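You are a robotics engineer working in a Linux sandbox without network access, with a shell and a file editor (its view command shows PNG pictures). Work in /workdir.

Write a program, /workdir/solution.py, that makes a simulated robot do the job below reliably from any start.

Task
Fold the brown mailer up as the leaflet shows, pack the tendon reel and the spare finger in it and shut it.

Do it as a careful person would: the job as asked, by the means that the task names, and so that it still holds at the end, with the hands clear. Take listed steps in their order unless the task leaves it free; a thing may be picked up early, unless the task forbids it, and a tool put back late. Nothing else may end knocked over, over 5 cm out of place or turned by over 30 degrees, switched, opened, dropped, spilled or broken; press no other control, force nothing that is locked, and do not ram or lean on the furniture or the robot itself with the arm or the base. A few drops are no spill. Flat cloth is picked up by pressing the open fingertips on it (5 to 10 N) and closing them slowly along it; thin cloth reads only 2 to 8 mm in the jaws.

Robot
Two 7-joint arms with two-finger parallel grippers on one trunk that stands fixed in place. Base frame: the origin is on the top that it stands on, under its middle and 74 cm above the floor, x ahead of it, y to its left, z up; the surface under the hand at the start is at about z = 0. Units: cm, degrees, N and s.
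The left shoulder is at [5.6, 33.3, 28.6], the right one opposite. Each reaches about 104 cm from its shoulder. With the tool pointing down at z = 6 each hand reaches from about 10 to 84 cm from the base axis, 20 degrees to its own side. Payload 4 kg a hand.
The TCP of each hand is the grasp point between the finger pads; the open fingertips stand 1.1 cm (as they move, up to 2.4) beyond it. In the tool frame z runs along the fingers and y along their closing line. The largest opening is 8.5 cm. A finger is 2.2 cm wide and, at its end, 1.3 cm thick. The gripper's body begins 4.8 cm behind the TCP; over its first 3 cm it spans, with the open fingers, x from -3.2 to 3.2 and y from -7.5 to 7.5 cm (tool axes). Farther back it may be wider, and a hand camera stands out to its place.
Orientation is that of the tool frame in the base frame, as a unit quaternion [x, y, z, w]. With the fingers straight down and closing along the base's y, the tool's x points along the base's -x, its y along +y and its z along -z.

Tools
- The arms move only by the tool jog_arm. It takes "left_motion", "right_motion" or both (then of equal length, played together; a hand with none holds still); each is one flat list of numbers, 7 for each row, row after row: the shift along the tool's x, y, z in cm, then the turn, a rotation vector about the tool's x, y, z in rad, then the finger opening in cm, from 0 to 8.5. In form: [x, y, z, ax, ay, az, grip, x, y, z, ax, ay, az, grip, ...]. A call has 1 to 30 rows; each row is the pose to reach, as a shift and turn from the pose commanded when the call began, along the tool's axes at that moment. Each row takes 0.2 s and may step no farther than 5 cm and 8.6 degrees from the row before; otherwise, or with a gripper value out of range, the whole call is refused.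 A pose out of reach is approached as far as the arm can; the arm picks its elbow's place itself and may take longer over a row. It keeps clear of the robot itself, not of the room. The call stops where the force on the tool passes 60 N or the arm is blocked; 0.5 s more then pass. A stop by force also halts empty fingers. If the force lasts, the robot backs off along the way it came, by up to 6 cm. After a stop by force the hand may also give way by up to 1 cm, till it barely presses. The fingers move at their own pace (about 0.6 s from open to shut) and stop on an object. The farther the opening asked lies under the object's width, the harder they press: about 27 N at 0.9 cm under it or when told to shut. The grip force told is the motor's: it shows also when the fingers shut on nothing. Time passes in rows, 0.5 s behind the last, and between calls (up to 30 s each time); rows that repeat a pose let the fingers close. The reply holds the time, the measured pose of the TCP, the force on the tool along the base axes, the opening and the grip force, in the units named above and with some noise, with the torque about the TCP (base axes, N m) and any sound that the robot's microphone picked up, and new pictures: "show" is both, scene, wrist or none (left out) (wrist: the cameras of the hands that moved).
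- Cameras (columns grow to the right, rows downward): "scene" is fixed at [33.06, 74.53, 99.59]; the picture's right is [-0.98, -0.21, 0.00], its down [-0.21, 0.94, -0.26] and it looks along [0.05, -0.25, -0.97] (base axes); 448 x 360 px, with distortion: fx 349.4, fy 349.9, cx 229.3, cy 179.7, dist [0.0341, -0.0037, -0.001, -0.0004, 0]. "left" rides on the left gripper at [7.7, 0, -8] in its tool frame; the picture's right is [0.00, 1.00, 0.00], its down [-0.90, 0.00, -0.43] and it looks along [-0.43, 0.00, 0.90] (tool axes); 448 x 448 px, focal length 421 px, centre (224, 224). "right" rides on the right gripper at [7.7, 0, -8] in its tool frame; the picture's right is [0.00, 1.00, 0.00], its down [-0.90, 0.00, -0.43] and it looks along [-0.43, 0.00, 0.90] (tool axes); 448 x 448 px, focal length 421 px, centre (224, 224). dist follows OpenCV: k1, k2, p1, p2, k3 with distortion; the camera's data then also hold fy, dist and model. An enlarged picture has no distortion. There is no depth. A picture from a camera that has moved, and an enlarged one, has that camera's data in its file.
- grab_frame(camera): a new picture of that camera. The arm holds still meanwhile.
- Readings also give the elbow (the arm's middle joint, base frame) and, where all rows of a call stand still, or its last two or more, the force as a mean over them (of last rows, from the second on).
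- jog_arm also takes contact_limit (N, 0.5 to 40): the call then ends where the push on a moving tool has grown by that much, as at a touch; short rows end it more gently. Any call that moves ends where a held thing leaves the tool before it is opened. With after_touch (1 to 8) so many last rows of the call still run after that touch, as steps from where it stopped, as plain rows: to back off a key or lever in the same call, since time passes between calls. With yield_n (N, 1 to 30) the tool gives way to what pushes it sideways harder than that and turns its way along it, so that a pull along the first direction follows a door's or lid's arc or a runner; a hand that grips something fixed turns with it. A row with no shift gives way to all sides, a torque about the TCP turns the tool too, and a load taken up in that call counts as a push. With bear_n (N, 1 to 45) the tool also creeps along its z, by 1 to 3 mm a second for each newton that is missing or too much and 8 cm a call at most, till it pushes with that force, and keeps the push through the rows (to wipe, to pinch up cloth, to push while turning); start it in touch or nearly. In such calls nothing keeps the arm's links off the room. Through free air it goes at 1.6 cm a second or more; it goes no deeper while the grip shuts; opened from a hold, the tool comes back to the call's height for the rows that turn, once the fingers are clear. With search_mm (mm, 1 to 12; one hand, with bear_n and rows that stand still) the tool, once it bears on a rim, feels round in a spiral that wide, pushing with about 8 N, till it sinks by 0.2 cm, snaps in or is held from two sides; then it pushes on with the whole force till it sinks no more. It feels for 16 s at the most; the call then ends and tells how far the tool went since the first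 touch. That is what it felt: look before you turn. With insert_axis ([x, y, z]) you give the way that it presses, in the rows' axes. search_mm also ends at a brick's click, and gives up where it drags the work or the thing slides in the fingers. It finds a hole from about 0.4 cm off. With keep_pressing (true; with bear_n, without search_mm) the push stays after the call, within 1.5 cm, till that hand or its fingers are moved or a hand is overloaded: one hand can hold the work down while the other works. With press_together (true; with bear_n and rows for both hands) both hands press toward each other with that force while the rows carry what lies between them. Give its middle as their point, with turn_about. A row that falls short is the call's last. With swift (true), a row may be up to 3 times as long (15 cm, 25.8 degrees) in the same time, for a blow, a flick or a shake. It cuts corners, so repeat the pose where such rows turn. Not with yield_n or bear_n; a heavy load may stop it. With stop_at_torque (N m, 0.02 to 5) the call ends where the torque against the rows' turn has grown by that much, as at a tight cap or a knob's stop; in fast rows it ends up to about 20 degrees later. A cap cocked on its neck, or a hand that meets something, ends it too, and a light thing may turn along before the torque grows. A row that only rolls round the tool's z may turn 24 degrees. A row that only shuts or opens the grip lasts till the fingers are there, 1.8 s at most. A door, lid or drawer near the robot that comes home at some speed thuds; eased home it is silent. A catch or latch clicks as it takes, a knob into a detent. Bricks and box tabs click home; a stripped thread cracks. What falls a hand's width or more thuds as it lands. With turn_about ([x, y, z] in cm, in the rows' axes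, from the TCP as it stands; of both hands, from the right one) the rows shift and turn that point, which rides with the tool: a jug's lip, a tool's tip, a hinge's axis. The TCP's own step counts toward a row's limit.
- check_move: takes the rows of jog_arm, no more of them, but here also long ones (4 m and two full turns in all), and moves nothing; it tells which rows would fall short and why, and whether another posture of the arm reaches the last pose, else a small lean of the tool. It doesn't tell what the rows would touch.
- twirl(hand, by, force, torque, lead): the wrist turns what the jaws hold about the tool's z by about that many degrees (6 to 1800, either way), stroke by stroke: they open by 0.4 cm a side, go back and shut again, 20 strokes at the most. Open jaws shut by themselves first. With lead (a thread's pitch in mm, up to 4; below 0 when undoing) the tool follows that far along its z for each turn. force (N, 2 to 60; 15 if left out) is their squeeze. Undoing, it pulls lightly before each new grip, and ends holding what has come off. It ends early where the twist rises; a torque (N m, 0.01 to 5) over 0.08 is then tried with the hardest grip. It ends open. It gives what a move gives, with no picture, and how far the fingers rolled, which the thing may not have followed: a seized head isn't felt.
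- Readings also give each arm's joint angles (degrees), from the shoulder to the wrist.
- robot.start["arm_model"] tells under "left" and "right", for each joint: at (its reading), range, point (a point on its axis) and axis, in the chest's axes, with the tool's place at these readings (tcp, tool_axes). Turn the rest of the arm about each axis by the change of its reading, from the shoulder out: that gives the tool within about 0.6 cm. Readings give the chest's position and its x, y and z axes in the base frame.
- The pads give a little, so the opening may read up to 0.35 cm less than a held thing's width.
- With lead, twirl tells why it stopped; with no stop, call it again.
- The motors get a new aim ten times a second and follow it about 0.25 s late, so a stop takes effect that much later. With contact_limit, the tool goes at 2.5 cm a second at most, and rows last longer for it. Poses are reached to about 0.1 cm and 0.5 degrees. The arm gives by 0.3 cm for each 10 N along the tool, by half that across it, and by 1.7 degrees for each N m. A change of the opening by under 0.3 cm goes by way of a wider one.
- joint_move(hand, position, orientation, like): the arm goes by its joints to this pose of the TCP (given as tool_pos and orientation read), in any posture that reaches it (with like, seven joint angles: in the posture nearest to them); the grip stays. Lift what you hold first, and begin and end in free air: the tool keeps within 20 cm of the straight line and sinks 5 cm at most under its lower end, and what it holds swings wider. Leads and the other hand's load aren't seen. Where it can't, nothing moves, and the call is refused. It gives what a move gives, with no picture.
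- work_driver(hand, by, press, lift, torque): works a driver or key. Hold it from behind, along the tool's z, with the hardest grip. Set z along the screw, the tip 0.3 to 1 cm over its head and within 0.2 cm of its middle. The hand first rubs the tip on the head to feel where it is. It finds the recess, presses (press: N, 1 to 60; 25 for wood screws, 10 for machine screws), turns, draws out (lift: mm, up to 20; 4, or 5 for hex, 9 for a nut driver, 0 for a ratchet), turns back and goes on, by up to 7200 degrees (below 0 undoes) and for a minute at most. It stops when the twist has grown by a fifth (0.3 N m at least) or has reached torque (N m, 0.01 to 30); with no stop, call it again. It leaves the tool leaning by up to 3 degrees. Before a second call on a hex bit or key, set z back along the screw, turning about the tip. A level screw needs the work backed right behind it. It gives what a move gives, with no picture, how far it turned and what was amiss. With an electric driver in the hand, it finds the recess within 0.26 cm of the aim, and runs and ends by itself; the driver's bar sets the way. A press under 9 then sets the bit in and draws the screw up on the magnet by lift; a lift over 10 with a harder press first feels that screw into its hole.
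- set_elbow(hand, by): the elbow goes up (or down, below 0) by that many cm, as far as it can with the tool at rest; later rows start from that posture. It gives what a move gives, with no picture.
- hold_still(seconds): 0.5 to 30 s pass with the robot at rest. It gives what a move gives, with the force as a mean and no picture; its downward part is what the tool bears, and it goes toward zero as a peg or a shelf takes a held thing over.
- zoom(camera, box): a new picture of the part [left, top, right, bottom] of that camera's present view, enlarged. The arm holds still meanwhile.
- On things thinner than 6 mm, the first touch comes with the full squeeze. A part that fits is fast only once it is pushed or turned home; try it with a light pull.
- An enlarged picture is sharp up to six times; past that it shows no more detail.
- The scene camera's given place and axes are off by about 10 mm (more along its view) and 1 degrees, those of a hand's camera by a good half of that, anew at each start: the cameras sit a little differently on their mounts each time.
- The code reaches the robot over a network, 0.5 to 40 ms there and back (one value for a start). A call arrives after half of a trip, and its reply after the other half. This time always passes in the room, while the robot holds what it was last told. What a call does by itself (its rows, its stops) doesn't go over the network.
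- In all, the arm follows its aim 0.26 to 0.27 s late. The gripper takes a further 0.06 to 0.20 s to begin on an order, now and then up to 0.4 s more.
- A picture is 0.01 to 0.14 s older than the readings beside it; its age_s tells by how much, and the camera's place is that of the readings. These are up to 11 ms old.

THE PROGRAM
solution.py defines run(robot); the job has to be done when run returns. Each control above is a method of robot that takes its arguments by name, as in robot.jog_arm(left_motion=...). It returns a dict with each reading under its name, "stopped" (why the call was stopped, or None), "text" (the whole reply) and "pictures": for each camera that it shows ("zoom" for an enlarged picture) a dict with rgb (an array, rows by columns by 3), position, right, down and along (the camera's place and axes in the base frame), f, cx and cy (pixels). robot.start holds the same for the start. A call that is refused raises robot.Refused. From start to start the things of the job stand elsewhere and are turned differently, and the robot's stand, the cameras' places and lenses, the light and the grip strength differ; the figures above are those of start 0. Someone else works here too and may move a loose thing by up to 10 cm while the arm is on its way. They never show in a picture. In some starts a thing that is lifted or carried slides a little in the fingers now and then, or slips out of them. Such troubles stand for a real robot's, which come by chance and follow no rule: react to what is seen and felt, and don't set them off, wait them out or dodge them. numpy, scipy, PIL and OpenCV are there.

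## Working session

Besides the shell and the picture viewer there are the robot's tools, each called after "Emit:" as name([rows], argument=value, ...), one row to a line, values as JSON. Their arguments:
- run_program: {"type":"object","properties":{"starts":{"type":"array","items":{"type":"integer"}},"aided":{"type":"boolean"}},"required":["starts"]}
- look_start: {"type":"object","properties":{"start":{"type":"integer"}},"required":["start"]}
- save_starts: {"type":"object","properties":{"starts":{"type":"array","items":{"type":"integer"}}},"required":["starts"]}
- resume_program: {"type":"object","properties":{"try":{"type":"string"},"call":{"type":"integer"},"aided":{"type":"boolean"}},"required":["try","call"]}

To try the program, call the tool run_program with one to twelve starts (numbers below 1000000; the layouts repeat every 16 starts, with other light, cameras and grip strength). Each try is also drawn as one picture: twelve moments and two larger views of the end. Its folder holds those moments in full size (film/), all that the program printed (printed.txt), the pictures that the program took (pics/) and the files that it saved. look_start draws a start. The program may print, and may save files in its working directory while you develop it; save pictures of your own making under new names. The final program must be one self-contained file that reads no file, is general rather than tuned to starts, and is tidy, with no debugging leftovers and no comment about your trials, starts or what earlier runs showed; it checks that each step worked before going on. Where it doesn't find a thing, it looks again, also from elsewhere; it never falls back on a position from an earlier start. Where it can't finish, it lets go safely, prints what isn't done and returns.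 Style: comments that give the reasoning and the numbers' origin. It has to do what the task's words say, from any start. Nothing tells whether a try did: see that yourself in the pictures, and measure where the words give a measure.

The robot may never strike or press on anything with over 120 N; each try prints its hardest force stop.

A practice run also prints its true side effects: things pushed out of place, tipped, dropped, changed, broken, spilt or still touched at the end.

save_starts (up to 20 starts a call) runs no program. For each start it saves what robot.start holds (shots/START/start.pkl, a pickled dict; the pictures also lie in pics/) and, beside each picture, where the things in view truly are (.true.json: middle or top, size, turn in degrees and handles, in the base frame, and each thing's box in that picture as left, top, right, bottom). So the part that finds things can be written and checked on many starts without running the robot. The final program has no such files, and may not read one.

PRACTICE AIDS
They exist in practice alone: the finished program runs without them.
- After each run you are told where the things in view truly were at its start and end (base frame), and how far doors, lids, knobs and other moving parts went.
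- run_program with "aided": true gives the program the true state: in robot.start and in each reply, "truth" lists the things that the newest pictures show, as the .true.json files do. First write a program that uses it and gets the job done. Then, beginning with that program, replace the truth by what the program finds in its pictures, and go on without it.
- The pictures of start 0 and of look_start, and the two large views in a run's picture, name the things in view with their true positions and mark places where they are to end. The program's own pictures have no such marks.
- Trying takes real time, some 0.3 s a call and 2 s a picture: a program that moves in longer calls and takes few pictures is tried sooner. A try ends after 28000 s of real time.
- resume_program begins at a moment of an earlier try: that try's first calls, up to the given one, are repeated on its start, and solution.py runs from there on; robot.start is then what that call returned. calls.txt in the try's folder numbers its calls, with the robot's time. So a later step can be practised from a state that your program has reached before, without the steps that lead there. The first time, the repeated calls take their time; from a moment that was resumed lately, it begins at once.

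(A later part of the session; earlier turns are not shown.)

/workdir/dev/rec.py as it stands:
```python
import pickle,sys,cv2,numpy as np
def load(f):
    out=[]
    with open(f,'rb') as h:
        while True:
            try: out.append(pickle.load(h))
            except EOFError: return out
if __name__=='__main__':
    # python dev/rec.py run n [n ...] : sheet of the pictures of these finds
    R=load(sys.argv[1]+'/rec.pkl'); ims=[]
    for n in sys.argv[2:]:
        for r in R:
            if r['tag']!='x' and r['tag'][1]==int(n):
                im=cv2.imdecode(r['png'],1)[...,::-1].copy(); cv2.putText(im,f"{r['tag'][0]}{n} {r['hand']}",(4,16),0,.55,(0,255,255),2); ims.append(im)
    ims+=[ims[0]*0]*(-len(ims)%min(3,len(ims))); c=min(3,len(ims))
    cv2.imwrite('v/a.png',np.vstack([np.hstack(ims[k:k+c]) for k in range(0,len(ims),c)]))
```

```bash
cd /workdir && for s in 109 110 108 104 107 100 101 102 103 105 97 99; do echo "--- $s $(tail -1 runs/081_start$s/log.txt | cut -c1-90)"; grep -E "PRINT|helper|thud|stop:|CRASH" runs/081_start$s/log.txt | grep -v "The mailer is" | cut -c1-135 | awk '{k=$0; sub(/^ *[0-9]+s c[0-9]+ /,"",k); if(k==p){n++} else {if(n)print "      x"n+1; n=0; print; p=k}} END{if(n)print "      x"n+1}'; done
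```

```text
--- 109  621s c277 end [1144s, cpu 146, 452 MB] 
 147s c73 PRINT Trying again to raise the front wall: no place where the hands can do it.
      x2
 290s c141    stop: stopped in row 5 (left hand): the held thing left the tool; the commanded pose is now the measured one
 384s c175 PRINT Trying again to raise the back wall: no free way to the card.
 412s c188 PRINT Trying again to raise the back wall: a finger met the edge that it was to pass.
 441s c200 PRINT Trying again to raise the back wall: the card has been moved.
 467s c210 PRINT Trying again to raise the back wall: a finger met the edge that it was to pass.
      x7
 621s c277 PRINT Giving up: it failed time and again. Not done: raise the back wall; set the back wall upright; fold in the left back e
--- 110 1386s c552 end [2797s, cpu 302, 452 MB] 
 159s c86    stop: stopped in row 5 (left hand): the held thing left the tool; the commanded pose is now the measured one
      x3
 546s c242 == helper: set the back wall square
      x2
 672s c289 PRINT Trying again to roll in and lock the right side: it did not stay.
 788s c333    stop: stopped in row 3 (left hand): the held thing left the tool; the commanded pose is now the measured one
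 966s c391 PRINT Trying again to pack the spare finger: no place where the hands can do it.
1059s c414 PRINT Trying again to pack the spare finger: the jaws missed the spare finger.
1194s c466 PRINT Trying again to bend the left lid wing: it did not stay.
1270s c500 PRINT Trying again to bend the right lid wing: a finger met the card too early.
1362s c540    stop: stopped in row 30 (left hand): the held thing left the tool; the commanded pose is now the measured one
1373s c543    stop: stopped in row 6 (right hand): the held thing left the tool; the commanded pose is now the measured one
--- 108 1405s c584 end [2640s, cpu 217, 453 MB] 
 222s c94    stop: stopped in row 6 (right hand): the held thing left the tool; the commanded pose is now the measured one
      x2
 243s c108 PRINT Trying again to raise the front wall: no place where the hands can do it.
 318s c148    stop: stopped in row 5 (left hand): the held thing left the tool; the commanded pose is now the measured one
 494s c228    stop: stopped in row 4 (right hand): the held thing left the tool; the commanded pose is now the measured one
      x2
1062s c443    heard ['heard: thud']
1062s c443    stop: stopped in row 22 (left hand): the held thing left the tool; the commanded pose is now the measured one
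1083s c456 PRINT Trying again to pack the spare finger: the left hand was stopped on its way: stopped in row 22 (left hand): the held t
1388s c575    stop: stopped in row 6 (right hand): the held thing left the tool; the commanded pose is now the measured one
--- 104 1396s c618 end [2648s, cpu 218, 453 MB] 
 145s c80    stop: stopped in row 4 (right hand): the arm was blocked; the commanded pose is now the measured one
 146s c81    stop: stopped in row 1 (right hand): the held thing left the tool; the commanded pose is now the measured one
 175s c95    stop: stopped in row 6 (right hand): the held thing left the tool; the commanded pose is now the measured one
 240s c128    stop: stopped in row 5 (right hand): the held thing left the tool; the commanded pose is now the measured one
 310s c152    stop: stopped in row 5 (left hand): the held thing left the tool; the commanded pose is now the measured one
 517s c239 == helper: set the back wall square
 613s c285 PRINT Trying again to roll in and lock the right side: the card has been moved.
 899s c402 PRINT Trying again to pack the tendon reel: the tendon reel keeps being moved.
      x2
 994s c452 PRINT Trying again to pack the spare finger: the jaws missed the spare finger.
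1131s c510 PRINT Trying again to bend the right lid wing: a finger met the card too early.
      x3
1377s c608    stop: stopped in row 4 (right hand): the held thing left the tool; the commanded pose is now the measured one
--- 107 1515s c620 end [3028s, cpu 288, 443 MB] 
 123s c71    stop: stopped in row 6 (left hand): the held thing left the tool; the commanded pose is now the measured one
 233s c124    stop: stopped in row 5 (right hand): the held thing left the tool; the commanded pose is now the measured one
      x2
 506s c228 PRINT Trying again to fold in the right back ear: the card has been moved.
 682s c305 == helper: set the back wall square
 739s c327    stop: stopped in row 6 (left hand): the force on the tool passed its limit at 63 N (the readings are from after the 
 758s c337 PRINT Trying again to roll in and lock the right side: stopped in row 6 (left hand): the force on the tool passed its limit 
 758s c337 == helper: raise the right side
1211s c500 PRINT Trying again to bend the left lid wing: a finger met the card too early.
      x3
1496s c611    stop: stopped in row 5 (right hand): the held thing left the tool; the commanded pose is now the measured one
--- 100 1502s c608 end [3106s, cpu 274, 444 MB] 
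 114s c69    stop: stopped in row 5 (right hand): the held thing left the tool; the commanded pose is now the measured one
      x3
 570s c250 == helper: set the back wall square
 648s c280 PRINT Trying again to roll in and lock the right side: it did not stay.
 648s c280 == helper: raise the right side
 868s c349 PRINT Trying again to roll in and lock the left side: it did not stay.
1134s c451 PRINT Trying again to bend the right lid wing: a finger met the card too early.
      x3
1370s c554    stop: stopped in row 2 (left hand): the held thing left the tool; the commanded pose is now the measured one
1387s c563 PRINT Trying again to shut the lid: it did not stay.
1421s c574    stop: stopped in row 19 (right hand): the held thing left the tool; the commanded pose is now the measured one
1431s c577    stop: stopped in row 6 (left hand): the held thing left the tool; the commanded pose is now the measured one
1448s c586 PRINT Trying again to shut the lid: it did not stay.
1486s c599    stop: stopped in row 5 (right hand): the held thing left the tool; the commanded pose is now the measured one
--- 101 1501s c602 end [3311s, cpu 191, 443 MB] 
 118s c73    stop: stopped in row 5 (right hand): the held thing left the tool; the commanded pose is now the measured one
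      x2
 295s c151 PRINT Trying again to set the back wall upright: the card has been moved.
 446s c211    stop: stopped in row 5 (right hand): the held thing left the tool; the commanded pose is now the measured one
 628s c292 == helper: set the back wall square
      x2
 783s c357 PRINT Trying again to set the back wall square: it did not stay.
 818s c365    stop: stopped in row 5 (right hand): the held thing left the tool; the commanded pose is now the measured one
 827s c371 PRINT Trying again to roll in and lock the right side: it did not stay.
 827s c371 == helper: set the back wall square
 933s c409 PRINT Trying again to roll in and lock the right side: it did not stay.
      x2
 976s c421 == helper: set the back wall square
1084s c461 PRINT Trying again to roll in and lock the right side: it did not stay.
1084s c461 == helper: set the back wall square
1189s c501 PRINT Trying again to roll in and lock the right side: it did not stay.
      x2
1239s c514 == helper: set the back wall square
1340s c552 PRINT Trying again to roll in and lock the right side: it did not stay.
      x4
1493s c599 PRINT Giving up: it failed time and again. Not done: roll in and lock the right side; raise the left side; roll in and lock 
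--- 102 1272s c534 end [2519s, cpu 235, 443 MB] 
 127s c74    stop: stopped in row 3 (left hand): the held thing left the tool; the commanded pose is now the measured one
 243s c127    stop: stopped in row 5 (right hand): the held thing left the tool; the commanded pose is now the measured one
      x2
 481s c218 PRINT Trying again to fold in the right back ear: the tendon reel has been moved.
 628s c279 == helper: set the back wall square
1188s c498    stop: stopped in row 2 (left hand): the held thing left the tool; the commanded pose is now the measured one
1197s c501    stop: stopped in row 6 (right hand): the held thing left the tool; the commanded pose is now the measured one
1215s c510 PRINT Trying again to shut the lid: it did not stay.
1246s c521    stop: stopped in row 17 (left hand): the held thing left the tool; the commanded pose is now the measured one
1256s c524    stop: stopped in row 6 (right hand): the held thing left the tool; the commanded pose is now the measured one
--- 103 1229s c507 end [2473s, cpu 213, 442 MB] 
  95s c61    stop: stopped in row 4 (right hand): the arm was blocked; the commanded pose is now the measured one
  96s c62    stop: stopped in row 1 (right hand): the held thing left the tool; the commanded pose is now the measured one
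 125s c76    stop: stopped in row 6 (right hand): the held thing left the tool; the commanded pose is now the measured one
 237s c126    stop: stopped in row 5 (right hand): the held thing left the tool; the commanded pose is now the measured one
      x2
 954s c403 PRINT Trying again to bend the left lid wing: a finger met the card too early.
      x2
1201s c495    stop: stopped in row 1 (left hand): the held thing left the tool; the commanded pose is now the measured one
1210s c498    stop: stopped in row 5 (right hand): the held thing left the tool; the commanded pose is now the measured one
--- 105 1327s c555 end [2660s, cpu 214, 376 MB] 
 116s c68    stop: stopped in row 6 (right hand): the held thing left the tool; the commanded pose is now the measured one
 251s c124    stop: stopped in row 5 (right hand): the held thing left the tool; the commanded pose is now the measured one
      x2
 566s c249 == helper: set the back wall square
 630s c277 PRINT Trying again to raise the right side: it did not stay.
 669s c295 == helper: set the back wall square
 733s c317    stop: stopped in row 6 (left hand): the force on the tool passed its limit at 63 N (the readings are from after the 
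 754s c327 PRINT Trying again to roll in and lock the right side: stopped in row 6 (left hand): the force on the tool passed its limit 
 754s c327 == helper: raise the right side
 963s c412 PRINT Trying again to roll in and lock the left side: it did not stay.
1301s c543    stop: stopped in row 1 (left hand): the held thing left the tool; the commanded pose is now the measured one
1310s c546    stop: stopped in row 6 (right hand): the held thing left the tool; the commanded pose is now the measured one
--- 97 1348s c573 end [2777s, cpu 249, 435 MB] 
 174s c93    stop: stopped in row 5 (right hand): the held thing left the tool; the commanded pose is now the measured one
      x2
 305s c148    stop: stopped in row 6 (left hand): the held thing left the tool; the commanded pose is now the measured one
 809s c365 PRINT Trying again to roll in and lock the left side: it did not stay.
 834s c378 PRINT Trying again to press the left tab home: it did not stay.
      x2
1065s c465 == helper: roll in and lock the left side
1331s c564    stop: stopped in row 6 (right hand): the held thing left the tool; the commanded pose is now the measured one
--- 99 1048s c447 end [2145s, cpu 172, 324 MB] 
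 119s c70    stop: stopped in row 5 (right hand): the held thing left the tool; the commanded pose is now the measured one
      x2
 250s c127    stop: stopped in row 4 (right hand): the held thing left the tool; the commanded pose is now the measured one
1021s c435    stop: stopped in row 30 (left hand): the held thing left the tool; the commanded pose is now the measured one
1031s c438    stop: stopped in row 6 (right hand): the held thing left the tool; the commanded pose is now the measured one
```

```bash
cd /workdir && grep -v "no route" runs/081_start109/log.txt | cut -c1-170 | head -70
```

```text
  66s c44 survey [ 12.56  10.84 -80.38] [0. 0. 0.] Table(yaw=-90.0, low=array([-46.5,  -6. ]), high=array([57.5, 64. ])) [ 49.5    4.77 -93.53] [(array([ 33.04,  35.05, -
  66s c44 == 0 raise the front wall [144s] [ 12.6  10.8 -80.4]
  78s c46   item spare finger [ 33.06  34.98 -44.09] 1.00 [0. 0. 0.]
  80s c48   item tendon reel [19.08 32.48  0.  ] 0.94 [0. 0. 0.]
  80s c48   slide 57.0 [ 12.56  10.84 -80.38] [ 24.56 -36.16 -80.38]
  87s c51   glance1 prior [0. 0. 0.] fit [0. 0. 0.] 0.91/0.34 free 0.91 
  94s c55   hold right base [-3.   1.9  0.7] lean 35 g 6.33
 140s c69   find2 prior [0. 0. 0.] err [0. 0. 0.] 0.15/0.11 0.97/0.07  
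 140s c69   TROUBLE no place where the hands can do it
 147s c73   find3 prior [0. 0. 0.] err [0. 0. 0.] 0.99/0.05 b=0 fw=0 
 147s c73   NOT DONE
 147s c73 PRINT Trying again to raise the front wall: no place where the hands can do it.
 147s c73   slide 22.0 [ 16.45 -22.3  -56.77] [ 28.45 -37.3  -56.77]
 160s c76   glance4 prior [0. 0. 0.] fit [0. 0. 0.] 1.00/0.31 free 1.00 
 166s c80   hold left base [-6.5  5.5  0. ] lean 0 g 6.41
 190s c90   find5 prior [0. 0. 0.] err [0. 0. 0.] 0.50/0.09 0.97/0.05  
 190s c90   TROUBLE no place where the hands can do it
 196s c94   find6 prior [0. 0. 0.] err [0. 0. 0.] 0.97/0.05 b=0 fw=-0 
 196s c94   NOT DONE
 196s c94 PRINT Trying again to raise the front wall: no place where the hands can do it.
 196s c94   slide 9.0 [ 24.68 -34.72 -47.47] [ 30.68 -39.72 -47.47]
 207s c97   glance7 prior [0. 0. 0.] fit [0. 0. 0.] 0.90/3.00 free 0.90 
 212s c100   hold right base [3.  1.9 0.4] lean 20 g 6.37
 237s c116   find8 prior [0. 0. 0.] err [0. 0. 0.] 0.98/0.05  
 252s c122   glance9 prior [0. 0. 0.] fit [0. 0. 0.] 0.85/0.14 free 0.85 
 260s c127   hold left base [-3.4  3.6  0.7] lean 35 g 6.62
 260s c127   bend right m 1.5 axis [ 0.5 -0.   0.9] cam [ 0.  1. -0.] tip [ -3.2 -12.2   0.3]
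 290s c141    stop: stopped in row 5 (left hand): the held thing left the tool; the commanded pose is now the measured one
 305s c150   find10 prior [0. 0. 0.] err [0. 0. 0.] 0.98/0.05 b=0 fw=70 
 305s c150 == 1 raise the back wall [640s] [ 27.7 -37.6 -44.2]
 305s c150   slide 39.0 [ 27.66 -37.6  -44.23] [ 33.66 -22.6  165.77]
 324s c154    ~ left hand out of reach, approached as far as the arm can: row 8 (row 8: the arm would meet the other arm; short by 2.0 cm and 3.0 
 326s c156    ~ left hand out of reach, approached as far as the arm can: row 1 (row 1: the arm would meet the other arm; short by 2.6 cm and 4.0 
 369s c165    ~ left hand out of reach, approached as far as the arm can: row 6 (row 6: the arm would meet the other arm; short by 2.9 cm and 4.0 
 370s c167    ~ left hand out of reach, approached as far as the arm can: row 1 (row 1: the arm would meet the other arm; short by 1.0 cm and 1.0 
 370s c167   TROUBLE no free way to the card
 373s c169    ~ left hand out of reach, approached as far as the arm can: row 1 (row 1: the arm would meet the other arm; short by 1.2 cm and 0.0 
 384s c175   find11 prior [0. 0. 0.] err [0. 0. 0.] 0.99/0.06 b=0 fw=69 bw=1 lid=-1 
 384s c175   NOT DONE
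 384s c175 PRINT Trying again to raise the back wall: no free way to the card.
 384s c175   slide 39.0 [ 27.76 -37.45 -44.21] [ 33.76 -25.45 155.79]
 395s c178   glance12 prior [0. 0. 0.] fit [0. 0. 0.] 0.97/0.22 free 0.97 
 397s c179    ~ left hand out of reach, approached as far as the arm can: row 1 (row 1: the arm would meet the other arm; short by 2.0 cm and 0.0 
 397s c179   TROUBLE a finger met the edge that it was to pass
 400s c181    ~ left hand out of reach, approached as far as the arm can: row 3 (row 3: the arm would meet the other arm; short by 1.4 cm and 0.0 
 412s c188   find13 prior [0. 0. 0.] err [0. 0. 0.] 0.98/0.05 b=0 fw=69 bw=2 lid=-2 
 412s c188   NOT DONE
 412s c188 PRINT Trying again to raise the back wall: a finger met the edge that it was to pass.
 412s c188   slide 39.0 [ 27.78 -37.44 -44.26] [ 33.78 -25.44 155.74]
 425s c191   glance14 prior [0. 0. 0.] fit [0. 0. 0.] 0.99/0.26 free 0.97 ALARM
 434s c196   find15 prior [0. 0. 0.] err [0. 0. 0.] 0.99/0.05 bw=2 
 434s c196   TROUBLE the card has been moved
 441s c200   find16 prior [0. 0. 0.] err [0. 0. 0.] 0.98/0.05 b=0 fw=69 bw=1 lid=-2 
 441s c200   NOT DONE
 441s c200 PRINT Trying again to raise the back wall: the card has been moved.
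 441s c200   slide 39.0 [ 27.78 -37.44 -44.24] [ 33.78 -25.44 155.76]
 453s c202    ~ left hand out of reach, approached as far as the arm can: row 10 (row 10: the arm would meet the other arm; short by 0.5 cm and 1.
 454s c203    ~ left hand out of reach, approached as far as the arm can: row 1 (row 1: the arm would meet the other arm; short by 2.2 cm and 0.0 
 454s c203   TROUBLE a finger met the edge that it was to pass
 457s c205    ~ left hand out of reach, approached as far as the arm can: row 2 (row 2: the arm would meet the other arm; short by 0.8 cm and 0.0 
 467s c210   find17 prior [0. 0. 0.] err [0. 0. 0.] 0.98/0.05 b=0 fw=69 bw=1 lid=-2 
 467s c210   NOT DONE
 467s c210 PRINT Trying again to raise the back wall: a finger met the edge that it was to pass.
 467s c210   slide 39.0 [ 27.84 -37.45 -44.21] [ 33.84 -25.45 155.79]
 480s c213   glance18 prior [0. 0. 0.] fit [0. 0. 0.] 0.96/0.21 free 0.96 
 481s c214    ~ left hand out of reach, approached as far as the arm can: row 1 (row 1: the arm would meet the other arm; short by 1.9 cm and 0.0 
 481s c214   TROUBLE a finger met the edge that it was to pass
 484s c216    ~ left hand out of reach, approached as far as the arm can: row 3 (row 3: the arm would meet the other arm; short by 1.3 cm and 0.0 
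 493s c221   find19 prior [0. 0. 0.] err [0. 0. 0.] 0.99/0.05 b=0 fw=68 bw=2 lid=-2 
 493s c221   NOT DONE
```

```bash
cd /workdir && grep -v -E "no route|glance|NOT DONE" runs/081_start101/log.txt | sed 's/prior \[0. 0. 0.\] err \[0. 0. 0.\] //' | awk '/== 2 /{f=1} f' | cut -c1-150 | head -84
```

```text
 242s c133 == 2 set the back wall upright [485s] [ 29.6  36.7 152.2]
 272s c137   item spare finger [  35.41   58.26 -153.9 ] 1.00 [0. 0. 0.]
 274s c139   item tendon reel [46.95 46.37  0.  ] 0.96 [0. 0. 0.]
 274s c139   slide 52.0 [ 29.64  36.71 152.18] [ 23.64  48.71 292.18]
 291s c147   find8 0.93/0.05 bw=59 
 291s c147   TROUBLE the card has been moved
 295s c151   find9 0.93/0.05 b=0 fw=72 bw=59 lid=16 
 295s c151 PRINT Trying again to set the back wall upright: the card has been moved.
 306s c153   item spare finger [  35.47   58.3  -153.8 ] 1.00 [0. 0. 0.]
 308s c155   item tendon reel [47.05 46.47  0.  ] 0.97 [0. 0. 0.]
 308s c155   slide 52.0 [ 29.61  36.71 152.18] [ 23.61  48.71 292.18]
 320s c159   hold left pinch [-2.7 -5.1  3.3] lean 30 g 0.25
 341s c166   hold right pinch [ 4.1 -5.1  3.4] lean 15 g 0.25
 370s c182   find10 0.96/0.05 bw=54 
 418s c205   hold right flap [17.6  0.   0.3] lean 20 g 7.29
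 418s c205   bend left m 1.8 axis [-0.2  0.3  0.9] cam [1.  0.1 0.2] tip [-7.  11.  15.5]
 446s c211    stop: stopped in row 5 (right hand): the held thing left the tool; the commanded pose is now the measured one
 465s c221   find12 0.97/0.05 b=0 fw=71 bw=93 lid=-44 lbe=-46 rbe=-45 
 465s c221 == 3 fold in the left back ear [878s] [ 23.6  48.8 292.6]
 498s c231   hold right pinch [ 2.7 -5.1  3.3] lean 30 g 0.24
 498s c231   bend left m 2.5 axis [-0.8  0.1  0.6] cam [-0.6  0.  -0.8] tip [-10.2   9.4   3.7]
 518s c239   find14 0.93/0.06 b=0 fw=89 bw=84 lid=-43 lbe=88 rbe=-45 
 518s c239 == 4 fold in the left front ear [991s] [ 23.5  48.7 292.9]
 528s c242   bend left m 1.9 axis [-0.3  0.   1. ] cam [ 0.5 -0.9  0.2] tip [-12.9  -6.6   3. ]
 547s c249   find15 0.99/0.05 b=0 fw=90 bw=86 lid=-43 lbe=87 rbe=-45 lfe=86 
 547s c249 == 5 fold in the right back ear [1083s] [ 23.6  48.7 292.8]
 573s c261   hold left pinch [-2.7 -5.1  3.3] lean 30 g 0.23
 573s c261   bend right m 1.1 axis [0.8 0.1 0.6] cam [-0.6 -0.   0.8] tip [10.2  9.4  3.7]
 589s c268   find17 0.99/0.06 b=0 fw=88 bw=73 lid=-42 lbe=86 rbe=84 lfe=90 
 589s c268 == 6 fold in the right front ear [1165s] [ 23.9  48.5 292.8]
 596s c270   bend right m 1.7 axis [0.3 0.  1. ] cam [ 0.5  0.9 -0.2] tip [12.9 -6.6  3. ]
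 616s c282   find18 0.99/0.05 b=0 fw=90 bw=73 lid=-43 lbe=88 rbe=82 lfe=93 rfe=83 
 622s c287   find19 0.98/0.05 b=0 fw=90 bw=74 lid=-43 lbe=89 rbe=83 lfe=96 rfe=83 
 628s c292   find20 0.99/0.05 b=0 fw=89 bw=73 lid=-44 lbe=89 rbe=81 lfe=94 rfe=82 
 628s c292 == 7 raise the right side [1275s] [ 23.6  48.5 292.7]
 628s c292 == helper: set the back wall square
 649s c300   hold right pinch [ 2.7 -5.1  3.3] lean 30 g 0.27
 649s c300   bend left m 2.4 axis [-0. -0.  1.] cam [-0. -1.  0.] tip [-8.4  4.6  6.3]
 669s c309   find22 0.94/0.05 b=0 fw=90 bw=92 lid=-44 lbe=89 rbe=84 lfe=88 rfe=84 
 684s c313   item spare finger [  35.42   58.35 -153.16] 0.89 [0. 0. 0.]
 688s c316   item tendon reel [47.05 46.57  0.  ] 0.97 [0. 0. 0.]
 688s c316   slide 35.0 [ 23.41  48.72 292.93] [ 32.41  24.72 572.93]
 704s c322   hold right pinch [ 4.1 -5.1  3.4] lean 15 g 0.22
 721s c330   find24 0.98/0.05 bw=87 
 733s c336   hold left pinch [-2.7 -5.1  3.3] lean 30 g 0.25
 733s c336   bend right m 2.1 axis [ 0.3 -0.   1. ] cam [ 0. -1. -0.] tip [17.4 -2.4 -0.8]
 760s c348   find26 0.97/0.05 b=0 fw=90 bw=85 lid=-44 lbe=84 rbe=80 lfe=87 rfe=84 row=42 rwt=16 riw=11 
 760s c348 == 8 roll in and lock the right side [1536s] [ 32.4  24.9 213.9]
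 760s c348 == helper: set the back wall square
 766s c349   bend right m 2.7 axis [-0. -0.  1.] cam [-0. -1.  0.] tip [8.8 3.3 6.1]
 783s c357   find27 0.81/0.06 b=0 fw=90 bw=70 lid=-34 lbe=87 rbe=80 lfe=88 rfe=85 row=38 rwt=13 riw=9 
 783s c357 PRINT Trying again to set the back wall square: it did not stay.
 789s c358   bend right m 1.2 axis [-0. -0.  1.] cam [ 0. -1.  0.] tip [18.4  0.   7.7]
 818s c365    stop: stopped in row 5 (right hand): the held thing left the tool; the commanded pose is now the measured one
 827s c371   find28 0.95/0.06 b=0 fw=89 bw=70 lid=-40 lbe=81 rbe=91 lfe=86 rfe=88 row=37 rwt=90 riw=15 
 827s c371 PRINT Trying again to roll in and lock the right side: it did not stay.
 827s c371 == helper: set the back wall square
 851s c380   hold right pinch [ 5.5 -5.1  3.4] lean 0 g 0.23
 851s c380   bend left m 3.0 axis [-0. -0.  1.] cam [-0. -1.  0.] tip [-8.8  4.9  6.3]
 870s c389   find30 0.97/0.06 b=0 fw=88 bw=93 lid=-43 lbe=86 rbe=92 lfe=88 rfe=84 row=40 rwt=86 riw=13 
 877s c391    ~ right hand out of reach, approached as far as the arm can: row 1 (row 1: the arm would meet the other arm; short by 1.7 cm and 0.0
 894s c397   hold left pinch [-4.1 -5.1  3.4] lean 15 g 0.24
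 894s c397   bend right m 1.2 axis [ 0.5 -0.   0.8] cam [ 0. -1. -0.] tip [9.2 1.2 4.4]
 933s c409   find32 0.97/0.07 b=0 fw=90 bw=87 lid=-41 lbe=87 rbe=87 lfe=88 rfe=88 row=48 rwt=91 riw=15 
 933s c409 PRINT Trying again to roll in and lock the right side: it did not stay.
 940s c410   bend right m 1.2 axis [ 0.5 -0.2  0.8] cam [-0.1 -1.  -0.2] tip [8.9 2.5 5.1]
 976s c421   find33 0.97/0.07 b=0 fw=90 bw=85 lid=-42 lbe=88 rbe=90 lfe=88 rfe=90 row=50 rwt=85 riw=17 
 976s c421 PRINT Trying again to roll in and lock the right side: it did not stay.
 976s c421 == helper: set the back wall square
 999s c430   hold right pinch [ 4.  -5.1  3.4] lean 0 g 0.23
 999s c430   bend left m 3.0 axis [-0.2 -0.   1. ] cam [0. 1. 0.] tip [-8.5  3.3  6.1]
1016s c438   find35 0.99/0.06 b=0 fw=90 bw=92 lid=-43 lbe=85 rbe=91 lfe=88 rfe=89 row=47 rwt=86 riw=18 
1024s c440    ~ right hand out of reach, approached as far as the arm can: row 2 (row 2: the arm would meet the other arm; short by 1.0 cm and 0.0
1046s c449   hold left pinch [-4.1 -5.1  3.4] lean 15 g 0.27
1046s c449   bend right m 1.2 axis [ 0.5 -0.   0.8] cam [ 0. -1. -0.] tip [ 8.8 -1.2  4.8]
1084s c461   find37 0.96/0.07 b=0 fw=90 bw=85 lid=-42 lbe=86 rbe=89 lfe=88 rfe=88 row=48 rwt=90 riw=15 
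1084s c461 PRINT Trying again to roll in and lock the right side: it did not stay.
1084s c461 == helper: set the back wall square
1106s c470   hold right pinch [ 2.6 -5.1  3.4] lean 15 g 0.23
1106s c470   bend left m 3.0 axis [-0. -0.  1.] cam [-0. -1.  0.] tip [-8.6  3.3  6.1]
1122s c478   find39 0.98/0.06 b=0 fw=88 bw=95 lid=-45 lbe=86 rbe=90 lfe=89 rfe=88 row=45 rwt=91 riw=16 
1144s c488   hold left pinch [-4.1 -5.1  3.4] lean 15 g 0.25
1144s c488   bend right m 1.2 axis [ 0.5 -0.   0.8] cam [ 0. -1. -0.] tip [9.  1.2 4.7]
1189s c501   find41 0.93/0.06 b=0 fw=90 bw=87 lid=-43 lbe=90 rbe=87 lfe=88 rfe=87 row=49 rwt=89 riw=14 
```

```bash
cd /workdir && grep -n "^def \|^class \|^[A-Z_]* = " src/b_strokes.py | cut -c1-110; sed -n '/^# .*sides/,/^def pack_step/p' src/b_strokes.py | head -10
```

```text
9:def backed_off(pose, by):
13:def swivelled(pose, pivot, turn):
17:def press(kind, side, spot, yaw, lean, grip):
26:ERECT = {'back wall': 85, 'front wall': 88, 'lid': -43}     # how the box stands once its sides are locked
29:def on_lid_end(folds, x, camera, depth, grip=0):
35:def _holds():
66:HOLDS = _holds()
74:KEEPS = 0.5
75:TIP_CORNERS = np.array([(i * x, j * y, z) for i in (1, -1) for j in (1, -1)
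79:def low_corner(R, out, grip=0):
88:def pushing(name, flat, folds, R):
102:LIFTS = {'front wall': Lift('front wall', -Y, HALF_Y + HEIGHT, 12, {'front wall': 40}, {'front wall': 17},
105:SHOVEL = 28                               # with the pads' friction angle of 31 degrees, the push may be a
108:def swung(lift, folds, inward=0.):
116:def first_lift(lift, touching, folds):
122:def is_begun(lift, folds):
127:def wall_stroke(name, folds, x, camera, sideways, forward):
169:def upright_stroke(folds, side, camera, bite):
197:EAR_KNOTS = (-46, -15, 20, 70, 166)
200:def ear_stroke(name, folds, yaw, leans):
230:def square_stroke(folds, side, camera, lean):
243:SIDE_PARTS = ('outer wall', 'wall top', 'inner wall', 'front ear', 'back ear')
246:def side_folds(side, folds, raised, rolled):
253:STANDS = 78                               # an outer wall stays above this angle only if its tab holds it
256:def locked(folds):
261:def astride(R, out, x, y, height, grip):
267:def side_point(side, folds, inward=0.):
273:SIDE_TILT = 3.5                           # lifts a flat side's edge 1.8 cm off the table
276:def side_stroke(side, folds, y, camera, lean):
310:def roll_stroke(side, folds, y, camera, lean):
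354:def seat_stroke(side, folds, camera, lean):
364:REEL = Item('tendon reel', (5, 5, 1.7), (1.0, 1.6), 90, 0.35, range(0, 360, 20))
365:FINGER = Item('spare finger', (11.5, 1.8, 1.9), (0, -2.1), 0, 0.7, (0, 180))
366:SQUEEZE = 1.2                             # asked under an item's width: the full grip
367:OVER_FLOOR = 1.8                          # from this high on, an item is lowered by feel
370:def grasp(item, camera, lean):
377:def pack_stroke(item, folds, camera, lean):
382:def wing_stroke(name, folds, yaw, outward, forward):
402:def tuck_stroke(folds, x, camera):
419:def shut_stroke(folds, x, camera, sideways):
462:def some(items, count):
467:def stacked(poses):
472:GOALS = {'wall': lambda name: (f'raise the {name}', {name: 57} if name == 'front wall' else {name: -10, 'l
483:SQUARE = 86                               # a back wall that leans further holds its ears too high for a s
486:def can_take_lid(folds):
491:class Step:
589:def wall_step(name, folds):
597:def upright_step(folds):
604:def ear_step(side, end, folds):
615:def square_step(folds):
621:def side_step(side, kind, folds):
632:def pack_step(item, folds):
637:def wing_step(side, folds):
644:def tuck_step(folds):
649:def shut_step(folds):
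655:def repeatable(folds, make, *arguments):
662:def leaflet_steps():
```

```bash
cd /workdir && sed -n '226,361p;380,685p' src/b_strokes.py
```

```text
            + [at(angle) for angle in [*range(start, 30, 7), *range(35, furthest, 11)] + [furthest] * 5]
            + easing + [(backed_off(easing[-1][0], 5), easing[-1][1])])


def square_stroke(folds, side, camera, lean):
    """Folding the back ears lays their wall back.  A fingertip on top of one draws it square again."""
    name, R = f'{side} back ear', leaned(upright(camera), X * SIGN[side], lean)

    def at(share, up=0.):
        now = {**folds, **{part: folds[part] + share * (angle - folds[part]) for part, angle in (('back wall', 93), (name, 95))}}
        corner = on_panel(name, (SIGN[side] * (EAR_X + 2.3), 10.9), now)
        return Pose(corner - Y * 0.5 * share + Z * up - R[:, 2] * tip_z(0), R, 0), now

    path = [at(0, 4), at(0, 1)] + [at(share) for share in np.linspace(0, 1, 9)] + [at(1, 1.2)]
    return path + [(at(1, 4)[0], {**folds, 'back wall': 89, name: 88})]


SIDE_PARTS = ('outer wall', 'wall top', 'inner wall', 'front ear', 'back ear')


def side_folds(side, folds, raised, rolled):
    """The outer wall pushes the ears in as it rises.  Of the double crease, the first one yields first."""
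    ears = {f'{side} {end} ear': max(folds[f'{side} {end} ear'], raised) for end in ('front', 'back')}
    inner = max(min(0.4 * rolled, 14), rolled - 90)
    return {**folds, **ears, f'{side} outer wall': raised, f'{side} wall top': rolled - inner, f'{side} inner wall': inner}


STANDS = 78                               # an outer wall stays above this angle only if its tab holds it


def locked(folds):
    """The angles of the sides that stand, and of the ears inside them."""
    return {f'{side} {part}': 90 for side in SIGN for part in SIDE_PARTS if folds.get(f'{side} outer wall', 0) > STANDS}


def astride(R, out, x, y, height, grip):
    """The jaws closing along `out`, with the outer finger's pad at x and the tips at a height."""
    low = low_corner(R, out, grip)
    return Pose(out * (x - grip / 2) + Y * (y - low[1]) + Z * (height - low[2]), R, grip)


def side_point(side, folds, inward=0.):
    """Distance from the middle and height of a point on an inner wall's outer face."""
    point = on_panel(f'{side} inner wall', (SIGN[side] * (SIDE_END - inward), 0), folds, 0)
    return point[0] * SIGN[side], point[2]


SIDE_TILT = 3.5                           # lifts a flat side's edge 1.8 cm off the table


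def side_stroke(side, folds, y, camera, lean):
    """Raise a side's outer wall, while the holder tilts the card so that a finger gets below its edge.

    The double crease above the wall is only half as strong as its own, so a push on the free edge
    raises the inner wall instead.  That serves as a handle: the jaws shut on it and pull it up.
    """
    out, R, grip = SIGN[side] * X, leaned(upright(camera), Y, lean), 6.8
    below = 1.2                                                   # the tip, under the edge

    def edge(raised, rolled):
        return side_point(side, side_folds(side, folds, raised, rolled))

    def at(x, height, opening, raised, rolled):
        return astride(R, out, x, y, height, opening), side_folds(side, folds, raised, rolled)

    def lifting(rolled, away=0., up=0.):
        """At first the hand leans outwards, which keeps its inner finger above the outer wall."""
        x, z = edge(0, rolled)
        pose, now = at(x + away, z + up - below, grip, 0, rolled)
        return swivelled(pose, out * x + Z * z, rot(np.cross(Z, out), 18 * ramp(rolled, 40, 10))), now

    path = [lifting(0, 1.2, 5), lifting(0, 1.2), lifting(0)] + [lifting(rolled, -0.1) for rolled in range(2, 47, 4)]
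    (x, z), (shut_x, shut_z) = edge(0, 46), edge(0, 90)
    centre, depth = shut_x - CARD / 2, shut_z - (z - below)
    for share in (0.2, 0.4, 0.6, 0.8, 1, 1, 1, 1):
        opening = grip * (1 - share)
        path.append(at((x - grip / 2) * (1 - share) + centre * share + opening / 2, z - below, opening, 0, 45 + 45 * share))
    for raised in [*range(6, 91, 6), 90, 90, 90]:
        x, z = edge(raised, 90 - raised)
        path.append(at(x - CARD / 2, z - depth, 0, raised, 90 - raised))
    path += [at(x + 0.8 * opening, z - depth, opening, 90 - 6 * opening, 6 * opening) for opening in (1.7, 3.4, 5.1, grip, grip)]
    return path + [at(x + 0.8 * grip, z + 1.5, grip, 40, 36)]


def roll_stroke(side, folds, y, camera, lean):
    """Roll a raised side's inner wall over the ears and squeeze until its tab clicks home.

    One finger of the half open jaws leads the inner wall over.  By then the other one has come
    down outside the outer wall, and shutting the jaws finishes the fold.
    """
    out, R, grip = SIGN[side] * X, leaned(upright(camera), Y, lean), 4.6

    def leading(raised, rolled, away=0.):
        now = side_folds(side, folds, raised, rolled)
        x, z = side_point(side, now, 2.3)
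        slope = np.radians(raised + rolled)
        shoulder = max(0.68 * np.sin(slope) + 0.55 * np.cos(slope), 0) / max(np.sin(slope), 0.5)
        return astride(R, out, x + shoulder + away + PAD_Y + grip, y, z, grip), now

    def squeezing(opening, height, slack, rolled):
        x = HALF_X + CARD / 2 + slack - max(0.84 - opening, 0) / 2
        return astride(R, out, x, y, height, opening), side_folds(side, folds, 90, rolled)

    def shoving(raised, tilt, opening, away=0.):
        """Leaned outwards, which lifts the inner finger, the outer one pushes the outer wall."""
        tip = on_panel(f'{side} outer wall', (SIGN[side] * (HALF_X + 5.2), y), {f'{side} outer wall': raised}, -0.2) + out * away
        pose = astride(R, out, tip @ out, y, tip[2], opening)
        return swivelled(pose, tip, rot(np.cross(Z, out), tilt)), side_folds(side, folds, raised, bent)

    risen, bent = folds[f'{side} outer wall'], folds[f'{side} wall top'] + folds[f'{side} inner wall']
    if bent < 65:
        first = min(risen, 40), min(bent, 36)
        path = [leading(*first, 2)] + [leading(*state) for state in (
            *np.linspace(first, (40, 36), 3), (45, 38), (50, 40), (54, 44), (58, 49), (62, 55), (65, 62), (68, 69), (70, 76), (72, 83), (74, 90), (75, 97), (77, 103))]
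        path += [squeezing(grip, 5.8, 1.2, 96), squeezing(grip, 5.4, 0.6, 100)]
    else:                                                         # rolled before: its inner wall offers no face to push on
        path = [shoving(risen, 32, 7.4, 1.2)] + [shoving(raised, 32, 7.4) for raised in np.linspace(risen, 90, 8)]
        path += [shoving(90, tilt, grip + tilt * 0.08) for tilt in (26, 20, 14, 7, 0)]
    path.insert(0, (backed_off(path[0][0], 4), path[0][1]))
    path += [squeezing(*row) for row in ((grip, 4.7, 0.3, 110), (grip, 4.0, 0.3, 119), (4.2, 3.4, 0.3, 128), (3.4, 3.0, 0.3, 140),
                                         (2.6, 3.0, 0.3, 150), (1.8, 3.0, 0.2, 162), (1.2, 3.0, 0.1, 172), (0.6, 3.0, 0, 180))]
    # The tab rides on the base until it is over its slot.  The shut jaws slide down towards it and drag it in.
    bottom = 1.7 + abs(lean) / 40
    path += [squeezing(0, height, 0, 180) for height in (3.0, 3.0, *np.linspace(3.0, bottom, 9))]
    opened = squeezing(3.0, bottom + 0.2, 1.08, 180)
    return path + [opened] * 3 + [(backed_off(opened[0], 8), opened[1])]


def seat_stroke(side, folds, camera, lean):
    """Press on top of a side whose tab has caught on the edge of its slot without clicking home."""
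    R = leaned(upright(camera), Y, lean)
    on_top = pushing(f'{side} wall top', (SIGN[side] * (HALF_X + HEIGHT + 0.3), 0), folds, R)
    return [(on_top._replace(p=on_top.p + Z * height), folds) for height in (4, 0.8, 0, 0.8, 4)]


# The reel goes to the back and the spare finger across the front, clear of where the wings and the


def wing_stroke(name, folds, yaw, outward, forward):
    """Lift a wing's edge on the flank of the shut fingers, then lay it flat on the lid with their tip."""
    out, furthest, rest = PANELS[name].out, 175, 92
    R = leaned(leaned(upright(yaw), out, outward), -Y, forward)
    shaft = -R[:, 2] @ placement('lid', folds)[0]                 # towards the wrist, in the lid's axes
    flush = np.degrees(np.arctan2(shaft[2], shaft @ out))         # the wing's angle when it lies along the fingers

    def at(angle, pressing=True):
        now, level = {**folds, name: angle}, {**folds, name: max(angle, flush)}
        edge = [on_panel(name, (out[0] * 13, 17.2), state) for state in (now, level)]
        pose = pushing(name, (out[0] * (13 - 1.6), 17.2 - 1.6 * shaft[1]), level, R)
        return pose._replace(p=pose.p + edge[0] - edge[1]), {**folds, name: angle if pressing else max(angle, rest)}

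    below = at(-14)[0]
    easing = [at(angle, False) for angle in range(furthest - 15, rest - 20, -15)]
    return ([(below._replace(p=below.p + out * 3 + Z), folds), (below, folds)]
            + [at(angle) for angle in [*range(0, furthest, 10)] + [furthest] * 12]
            + easing + [(backed_off(easing[-1][0], 5), easing[-1][1])])


def tuck_stroke(folds, x, camera):
    """Take the tuck flap in the jaws and turn it up, no further than square.

    What it has left of its spring presses on the front wall and is what keeps the lid shut.
    No hold is needed: the leaning lid passes the moment on to the table.
    """
    furthest, rest = 100, 48

    def at(angle, grip=0, depth=3.):
        now = {**folds, 'tuck flap': angle}
        return on_lid_end(now, x, camera, depth, grip), now

    path = [at(0, OPEN, depth) for depth in (-3, 3)] + [at(0, grip) for grip in (6, 4, 2, 0, 0, 0, 0)]
    path += [at(angle) for angle in [*range(6, furthest, 6)] + [furthest] * 4 + [*range(furthest - 7, rest, -7)]]
    return path + [at(rest, grip) for grip in (2, 4, 6, 6)] + [at(rest, 6, -3)]


def shut_stroke(folds, x, camera, sideways):
    """Bring the lid over with one fingertip while the other keeps the tuck flap bent.

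    The flap's edge only clears the front wall when it is bent to 106 degrees, more than it keeps
    by itself.  Lid and flap form a roof, and the half open jaws come down on its two slopes.
    """
    loose, first = folds['tuck flap'], folds['back wall'] + folds['lid'] - 90

    def at(tilt, tuck, lean, behind=1.2, grip=OPEN):
        """The lid leans forward by `tilt`, the hand back by `lean`; the rear tip is so far `behind` the ridge."""
        wall = np.interp(tilt, [first, -25], [folds['back wall'], 91])
        now = {**folds, 'back wall': wall, 'lid': 90 + tilt - wall, 'tuck flap': tuck}
        R = leaned(leaned(upright(camera), X, sideways), Y, lean)
        corner = R @ [-PAD_X * np.sign(round(R[2, 0], 3)), np.sign(R[1, 1]) * grip / 2, tip_z(grip)]
        return Pose(on_panel('lid', (x, 21.15 - behind), now, 0) - corner, R, grip), now

    def roof(tilt, tuck, lean, down):
        """The front tip is so far down the flap; the rule of sines gives the rest."""
        front, rear, ridge = np.sin(np.radians([tilt + tuck - 90 + lean, 90 - tilt - lean, tuck]))
        return at(tilt, tuck, lean, down * front / rear, down * ridge / rear + 0.1)

    knots = np.array([(24, loose, 32, 3.6), (32, 62, 18, 3.6), (39, 76, 8, 3.6), (45, 90, 0, 3.6), (49, 104, 0, 3.6),
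                      (52, 121, 0, 3.4), (58, 120, 0, 2.9), (64, 113, 0, 2.35), (70, 104, 0, 1.8)])
    if first < 22:
        start = at(first, loose, 46)[0]
        start = start._replace(p=start.p + Y * 1.5 - Z)
        path = [(backed_off(start, 7), folds), (start, folds)]
        path += [at(tilt, loose, np.interp(tilt, [first, 22], [46, 38])) for tilt in range(first, 22, 7)]
        path += [at(22, loose, 38, grip=grip) for grip in (7, 5.5, 4.7, 4.7)]
    else:
        # Half shut already, the lid would give before the flap.  Sliding up the flap, the front tip holds it back.
        tilt = min(first - 3, 52)
        knots[:6] = np.linspace((tilt, loose, np.interp(tilt, [24, 45], [32, 0]), 4.2), knots[5], 6)
        start = roof(*knots[0])[0]
        path = [(backed_off(start, by), folds) for by in (7, 2)]
    path += [roof(*row) for a, b in zip(knots, knots[1:]) for row in np.linspace(a, b, 3, endpoint=False)]
    path += [at(tilt, 100, 0, 5.25, grip) for tilt, grip in ((70, 5.1), (72, 5.3), (74, 5.6), (76, 5.9), (77, 6.2), (78, 6.5), (79, 6.8), (80, 6.8))]
    path += [at(tilt, 90, 0, 5.25, 6.8) for tilt in (83, 86, 88, 90, 91, 91, 91, 91)]
    return path + [(backed_off(path[-1][0], 5), path[-1][1])]


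# ---------------------------------------------------------------------------- steps

def some(items, count):
    """So many items spread evenly over a list, with both of its ends."""
    return [items[k] for k in np.linspace(0, len(items) - 1, count).round().astype(int)]


def stacked(poses):
    return Pose(*(np.array(part, float) for part in zip(*poses)))


# What each kind of step is called, and the least angles that it has to leave for the next ones to work.
GOALS = {'wall': lambda name: (f'raise the {name}', {name: 57} if name == 'front wall' else {name: -10, 'lid': -20}),
         'upright': lambda name: ('set the back wall upright', {name: 78, 'lid': -70}),
         'ear': lambda name: (f'fold in the {name}', {name: 72}),
         'square': lambda name: (f'set the {name} square', {name: SQUARE}),
         'side': lambda side: (f'raise the {side} side', {f'{side} outer wall': 28}),
         'roll': lambda side: (f'roll in and lock the {side} side', {f'{side} outer wall': STANDS}),
         'seat': lambda side: (f'press the {side} tab home', {f'{side} outer wall': STANDS}),
         'pack': lambda item: (f'pack the {item.name}', {}),
         'wing': lambda name: (f'bend the {name}', {name: 82}),
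         'tuck': lambda name: (f'bend the {name}', {name: 35}),
         'shut': lambda name: ('shut the lid', {name: 82, 'tuck flap': 0})}
SQUARE = 86                               # a back wall that leans further holds its ears too high for a side's tab to reach its slot


def can_take_lid(folds):
    """The back wall and the lid share their bend; together they must be steep enough for the jaws."""
    return folds.get('back wall', 0) + folds.get('lid', 0) >= (38 if folds.get('back wall', 0) > 10 else 46)


class Step:
    """One bend, with all the strokes and holds that keep clear of the card and of each other."""

    def __init__(self, kind, subject, folds, touched, make, choices, may_hold):
        self.kind, self.subject, self.before = kind, subject, folds
        self.title, self.goal = GOALS[kind](subject)
        self.touched, self.make, self.choices, self.may_hold = touched, make, list(choices), may_hold
        self.after = self.bent = make(*self.choices[0])[-1][1]    # bent: by the stroke alone
        self.strokes, self.tried = None, []                       # tried: (hand, number of its stroke)
        self.stroked = False                                      # whether this try got as far as its stroke
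        self.barred = []                                          # sites where the hands found no way to it
        self.limit = dict.fromkeys(HANDS, 3.)                     # on the margin that a hand has with each stroke

    def outcomes(self, folds):
        """All the shapes that a try may have left."""
        if not self.stroked and self.kind != 'wall':
            return [folds]
        if self.kind in ('side', 'roll', 'seat'):
            sprung = itertools.product(range(1, 64, 4), range(1, 125, 8))
            return [side_folds(self.subject, folds, *state) for state in [*sprung, *[(90, 180)] * (self.kind != 'side')]]
        spans = {'back wall': range(1, 110, 4), 'lid': range(-65, 98 if self.kind == 'shut' else 68, 4), 'tuck flap': range(1, 110, 6)}
        angles = itertools.product(*(spans.get(name, range(-62, 130, 3)) for name in self.goal))
        shapes = [{**folds, **dict(zip(self.goal, these))} for these in angles]
        return [shape for shape in shapes if self.stroked or all(0 < shape[name] < folds.get(name, 0) + 20 for name in self.goal)]

    def is_done(self, seen):
        return (all(seen.get(name, 0) >= least for name, least in self.goal.items())
                and (self.kind != 'wall' or self.subject == 'front wall' or can_take_lid(seen)))

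    def again(self, seen):
        """The same step, from the shape that a try has left."""
        step = self.remake({**self.before, **{name: round(seen[name]) for name in self.touched if name in seen}})
        step.remake, step.after, step.tried, step.barred = self.remake, self.after, self.tried, self.barred
        return step

    def prepare(self):
        if self.strokes is not None:
            return self
        states = [folds for _, folds in self.make(*self.choices[0])]
        keys = sorted({0, 1, *some(range(2, len(states)), 22)})
        others = [name for name in PANELS if name not in self.touched]
        dots = {k: (raised_dots(states[k], self.touched), raised_dots(states[k], others)) for k in keys}
        self.strokes, room = [], []
        for choice in self.choices:
            stroke = [pose for pose, _ in self.make(*choice)]
            gap = min(hand_gap(stroke[0]._replace(p=p), dots[0][1]) for p in np.linspace(stroke[0].p, stroke[1].p, 4))
            for k in keys:
                # The links may graze the flap that is being pushed; it gives way.
                gap = min(gap, hand_gap(stroke[k], dots[k][0], slice(2, None)) + 0.6,
                          hand_gap(stroke[k], dots[k][1]), lowest_link(stroke[k]) - CARD)
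                if gap < 0.3:
                    break
            else:
                self.strokes.append(stroke)
                room.append(gap)
        if not room:
            self.strokes = None
            raise Trouble('no stroke keeps clear of the card as it stands')
        self.stroke_room = np.array(room)
        self.swing = thinned(np.concatenate([raised_dots(states[k], family(self.touched)) for k in keys]), 2)
        self.keys = stacked([stacked([stroke[0], *some(stroke[1:], 7)]) for stroke in self.strokes])

        if not self.may_hold:
            self.holds, self.apart, self.twist = [None], np.full((len(room), 1), 9.), np.zeros((len(room), 1))
            return self

        swept = np.concatenate([part for k in keys for part in dots[k]])
        self.holds, room = [], []
        for hold in filter(self.may_hold, HOLDS):
            gripped = {'pinch': ['front wall'], 'lid': ['lid', 'tuck flap'], 'rim': [f'{hold.side} {part}' for part in SIDE_PARTS]}.get(hold.kind, [])
            rest = np.concatenate([raised_dots(states[k], set(PANELS) - set(gripped)) for k in keys]) if gripped else swept
            opened = hold.pose._replace(grip=hold.hover.grip)
            gap = min(hand_gap(opened, np.concatenate(dots[0]), slice(2, None)), hand_gap(hold.pose, rest) + (0.5 if hold.kind == 'rim' else 0.2),
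                      hand_gap(hold.hover, np.concatenate(dots[0])), lowest_link(hold.pose) - CARD)
            if gap >= 0.3:
                self.holds.append(hold)
                room.append(gap)
        if not room:
            self.strokes = None
            raise Trouble('no hold keeps clear of the card as it stands')
        self.hold_room = np.array(room)
        self.hold_poses = stacked([hold.pose for hold in self.holds])
        self.hovers = stacked([hold.hover for hold in self.holds])
        holder = hand_balls(*self.hold_poses)[:, None]
        radii = BALLS[:, 3] + 1.0 * (BALLS[:, 2] < -20)           # the robot keeps its wrists further apart
        self.apart = np.array([balls_gap(hand_balls(*stacked(some(stroke, 16))), radii, holder, radii).min(1)
                               for stroke in self.strokes])
        waiting = hand_balls(*stacked([stroke[0] for stroke in self.strokes]))[:, None]
        self.apart = np.minimum(self.apart, balls_gap(waiting, radii, hand_balls(*self.hovers), radii))
        # A push that passes the holder at a distance twists the card under it; it slips near 130 N cm.
        self.twist = np.zeros_like(self.apart)
        if self.kind == 'wall':
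            tips = [poses.p + poses.R[..., 2] * 2 for poses in (stacked([stroke[2] for stroke in self.strokes]), self.hold_poses)]
            self.twist = abs(tips[0][:, None, 0] - tips[1][:, 0]) * LIFTS[self.subject].push
            self.apart = np.minimum(self.apart, (105 - self.twist) / 10)
        return self


def wall_step(name, folds):
    front = name == 'front wall'
    choices = itertools.product((-5.5, -2.6, 2.6, 5.5) if front else (-3.8, 3.8), (-90, 90), (0, -14, 14, -28, 28), (0, 10))
    touched = [name] if front else [name, 'lid', 'tuck flap']
    return Step('wall', name, folds, touched, lambda *choice: wall_stroke(name, folds, *choice), choices,
                lambda hold: hold.kind == ('base' if front else 'flap'))


def upright_step(folds):
    choices = itertools.product(SIGN, (0, 180), ((25, 6.0, 18.6), (14, 6.4, 19.3)))
    touched = ['back wall', 'lid', 'tuck flap', 'left lid wing', 'right lid wing']
    return Step('upright', 'back wall', folds, touched, lambda *choice: upright_stroke(folds, *choice), choices,
                lambda hold: hold.kind == 'flap')


def ear_step(side, end, folds):
    name = f'{side} {end} ear'
    if end == 'front':
        choices = [(yaw, [(0, *lean)] * 5) for yaw in range(0, 360, 30) for lean in itertools.product((0, 18, 34), (-15, 0, 15))]
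    else:
        choices = [(yaw, [(0, *first), (-10, 48, 5), (-33, 24 + last / 2, -5), (-58, 9 + last, -13), (turn, last, -20)])
                   for yaw in (-20, -8, 4, 160, 172, 184) for first in ((52, 6), (48, 15)) for last in (3, 17, 30) for turn in (-70, -88)]
    return Step('ear', name, folds, [name], lambda *choice: ear_stroke(name, folds, *choice), choices,
                lambda hold: hold.kind == 'pinch')


def square_step(folds):
    choices = itertools.product(SIGN, range(0, 360, 45), (0, 12, 24))
    return Step('square', 'back wall', folds, [f'{side} back ear' for side in SIGN],
                lambda *choice: square_stroke(folds, *choice), choices, lambda hold: hold.kind == 'pinch')


def side_step(side, kind, folds):
    touched = [f'{side} {part}' for part in SIDE_PARTS]
    if folds.get(f'{side} outer wall', 0) > STANDS:
        choices = itertools.product(range(0, 360, 90), (0, -15, 15, -30))
        return Step('seat', side, folds, touched, lambda *choice: seat_stroke(side, folds, *choice), choices, None)
    choices = itertools.product((-2.4, 2.4) if kind == 'side' else (-1.2, 0, 1.2), (-90, 90), (0, -12, 12, -24, -36))
    stroke = side_stroke if kind == 'side' else roll_stroke
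    return Step(kind, side, folds, touched, lambda *choice: stroke(side, folds, *choice), choices,
                lambda hold: hold.kind == 'pinch')


def pack_step(item, folds):
    choices = itertools.product((item.camera, item.camera + 180), (0, -15, 15, -30, 30))
    return Step('pack', item, folds, ['front wall'], lambda *choice: pack_stroke(item, folds, *choice), choices, None)


def wing_step(side, folds):
    name = f'{side} lid wing'
    choices = itertools.product(range(0, 360, 30), (25, 36, 47), (-10, 8, 26))
    return Step('wing', name, folds, [name], lambda *choice: wing_stroke(name, folds, *choice), choices,
                lambda hold: hold.kind == 'lid')


def tuck_step(folds):
    choices = itertools.product((-2.5, 0, 2.5), (0, 180))
    return Step('tuck', 'tuck flap', folds, ['tuck flap'], lambda *choice: tuck_stroke(folds, *choice), choices, None)


def shut_step(folds):
    choices = itertools.product((-2.5, 0, 2.5), (0, 180), (0, -10, 10, -20, 20))
    return Step('shut', 'lid', folds, ['lid', 'tuck flap', 'front wall'], lambda *choice: shut_stroke(folds, *choice),
                choices, lambda hold: hold.kind == 'rim')


def repeatable(folds, make, *arguments):
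    """A step that can be planned anew from whatever shape a try leaves."""
    step = make(*arguments, folds)
    step.remake = functools.partial(make, *arguments)
    return step


def leaflet_steps():
    """The bends in the leaflet's order, with the packing as soon as the box stands."""
    steps = []

    def add(*recipe):
        steps.append(repeatable(steps[-1].after if steps else {}, *recipe))

    add(wall_step, 'front wall')
    add(wall_step, 'back wall')
    add(upright_step)
    steps[-1].after = {**steps[-1].after, 'front wall': 90}       # from here on it is held upright
    for side, end in itertools.product(SIGN, ('back', 'front')):
        add(ear_step, side, end)
    for side, kind in itertools.product(('right', 'left'), ('side', 'roll')):
        add(side_step, side, kind)
    steps[-1].after = {**steps[-1].after, **ERECT}
    for item in (REEL, FINGER):
        add(pack_step, item)
    for side in SIGN:
        add(wing_step, side)
    add(tuck_step)
    add(shut_step)
    return steps
```

```bash
cd /workdir && python dev/rec.py runs/081_start101 27 28 32
```

```text
(no output)
```

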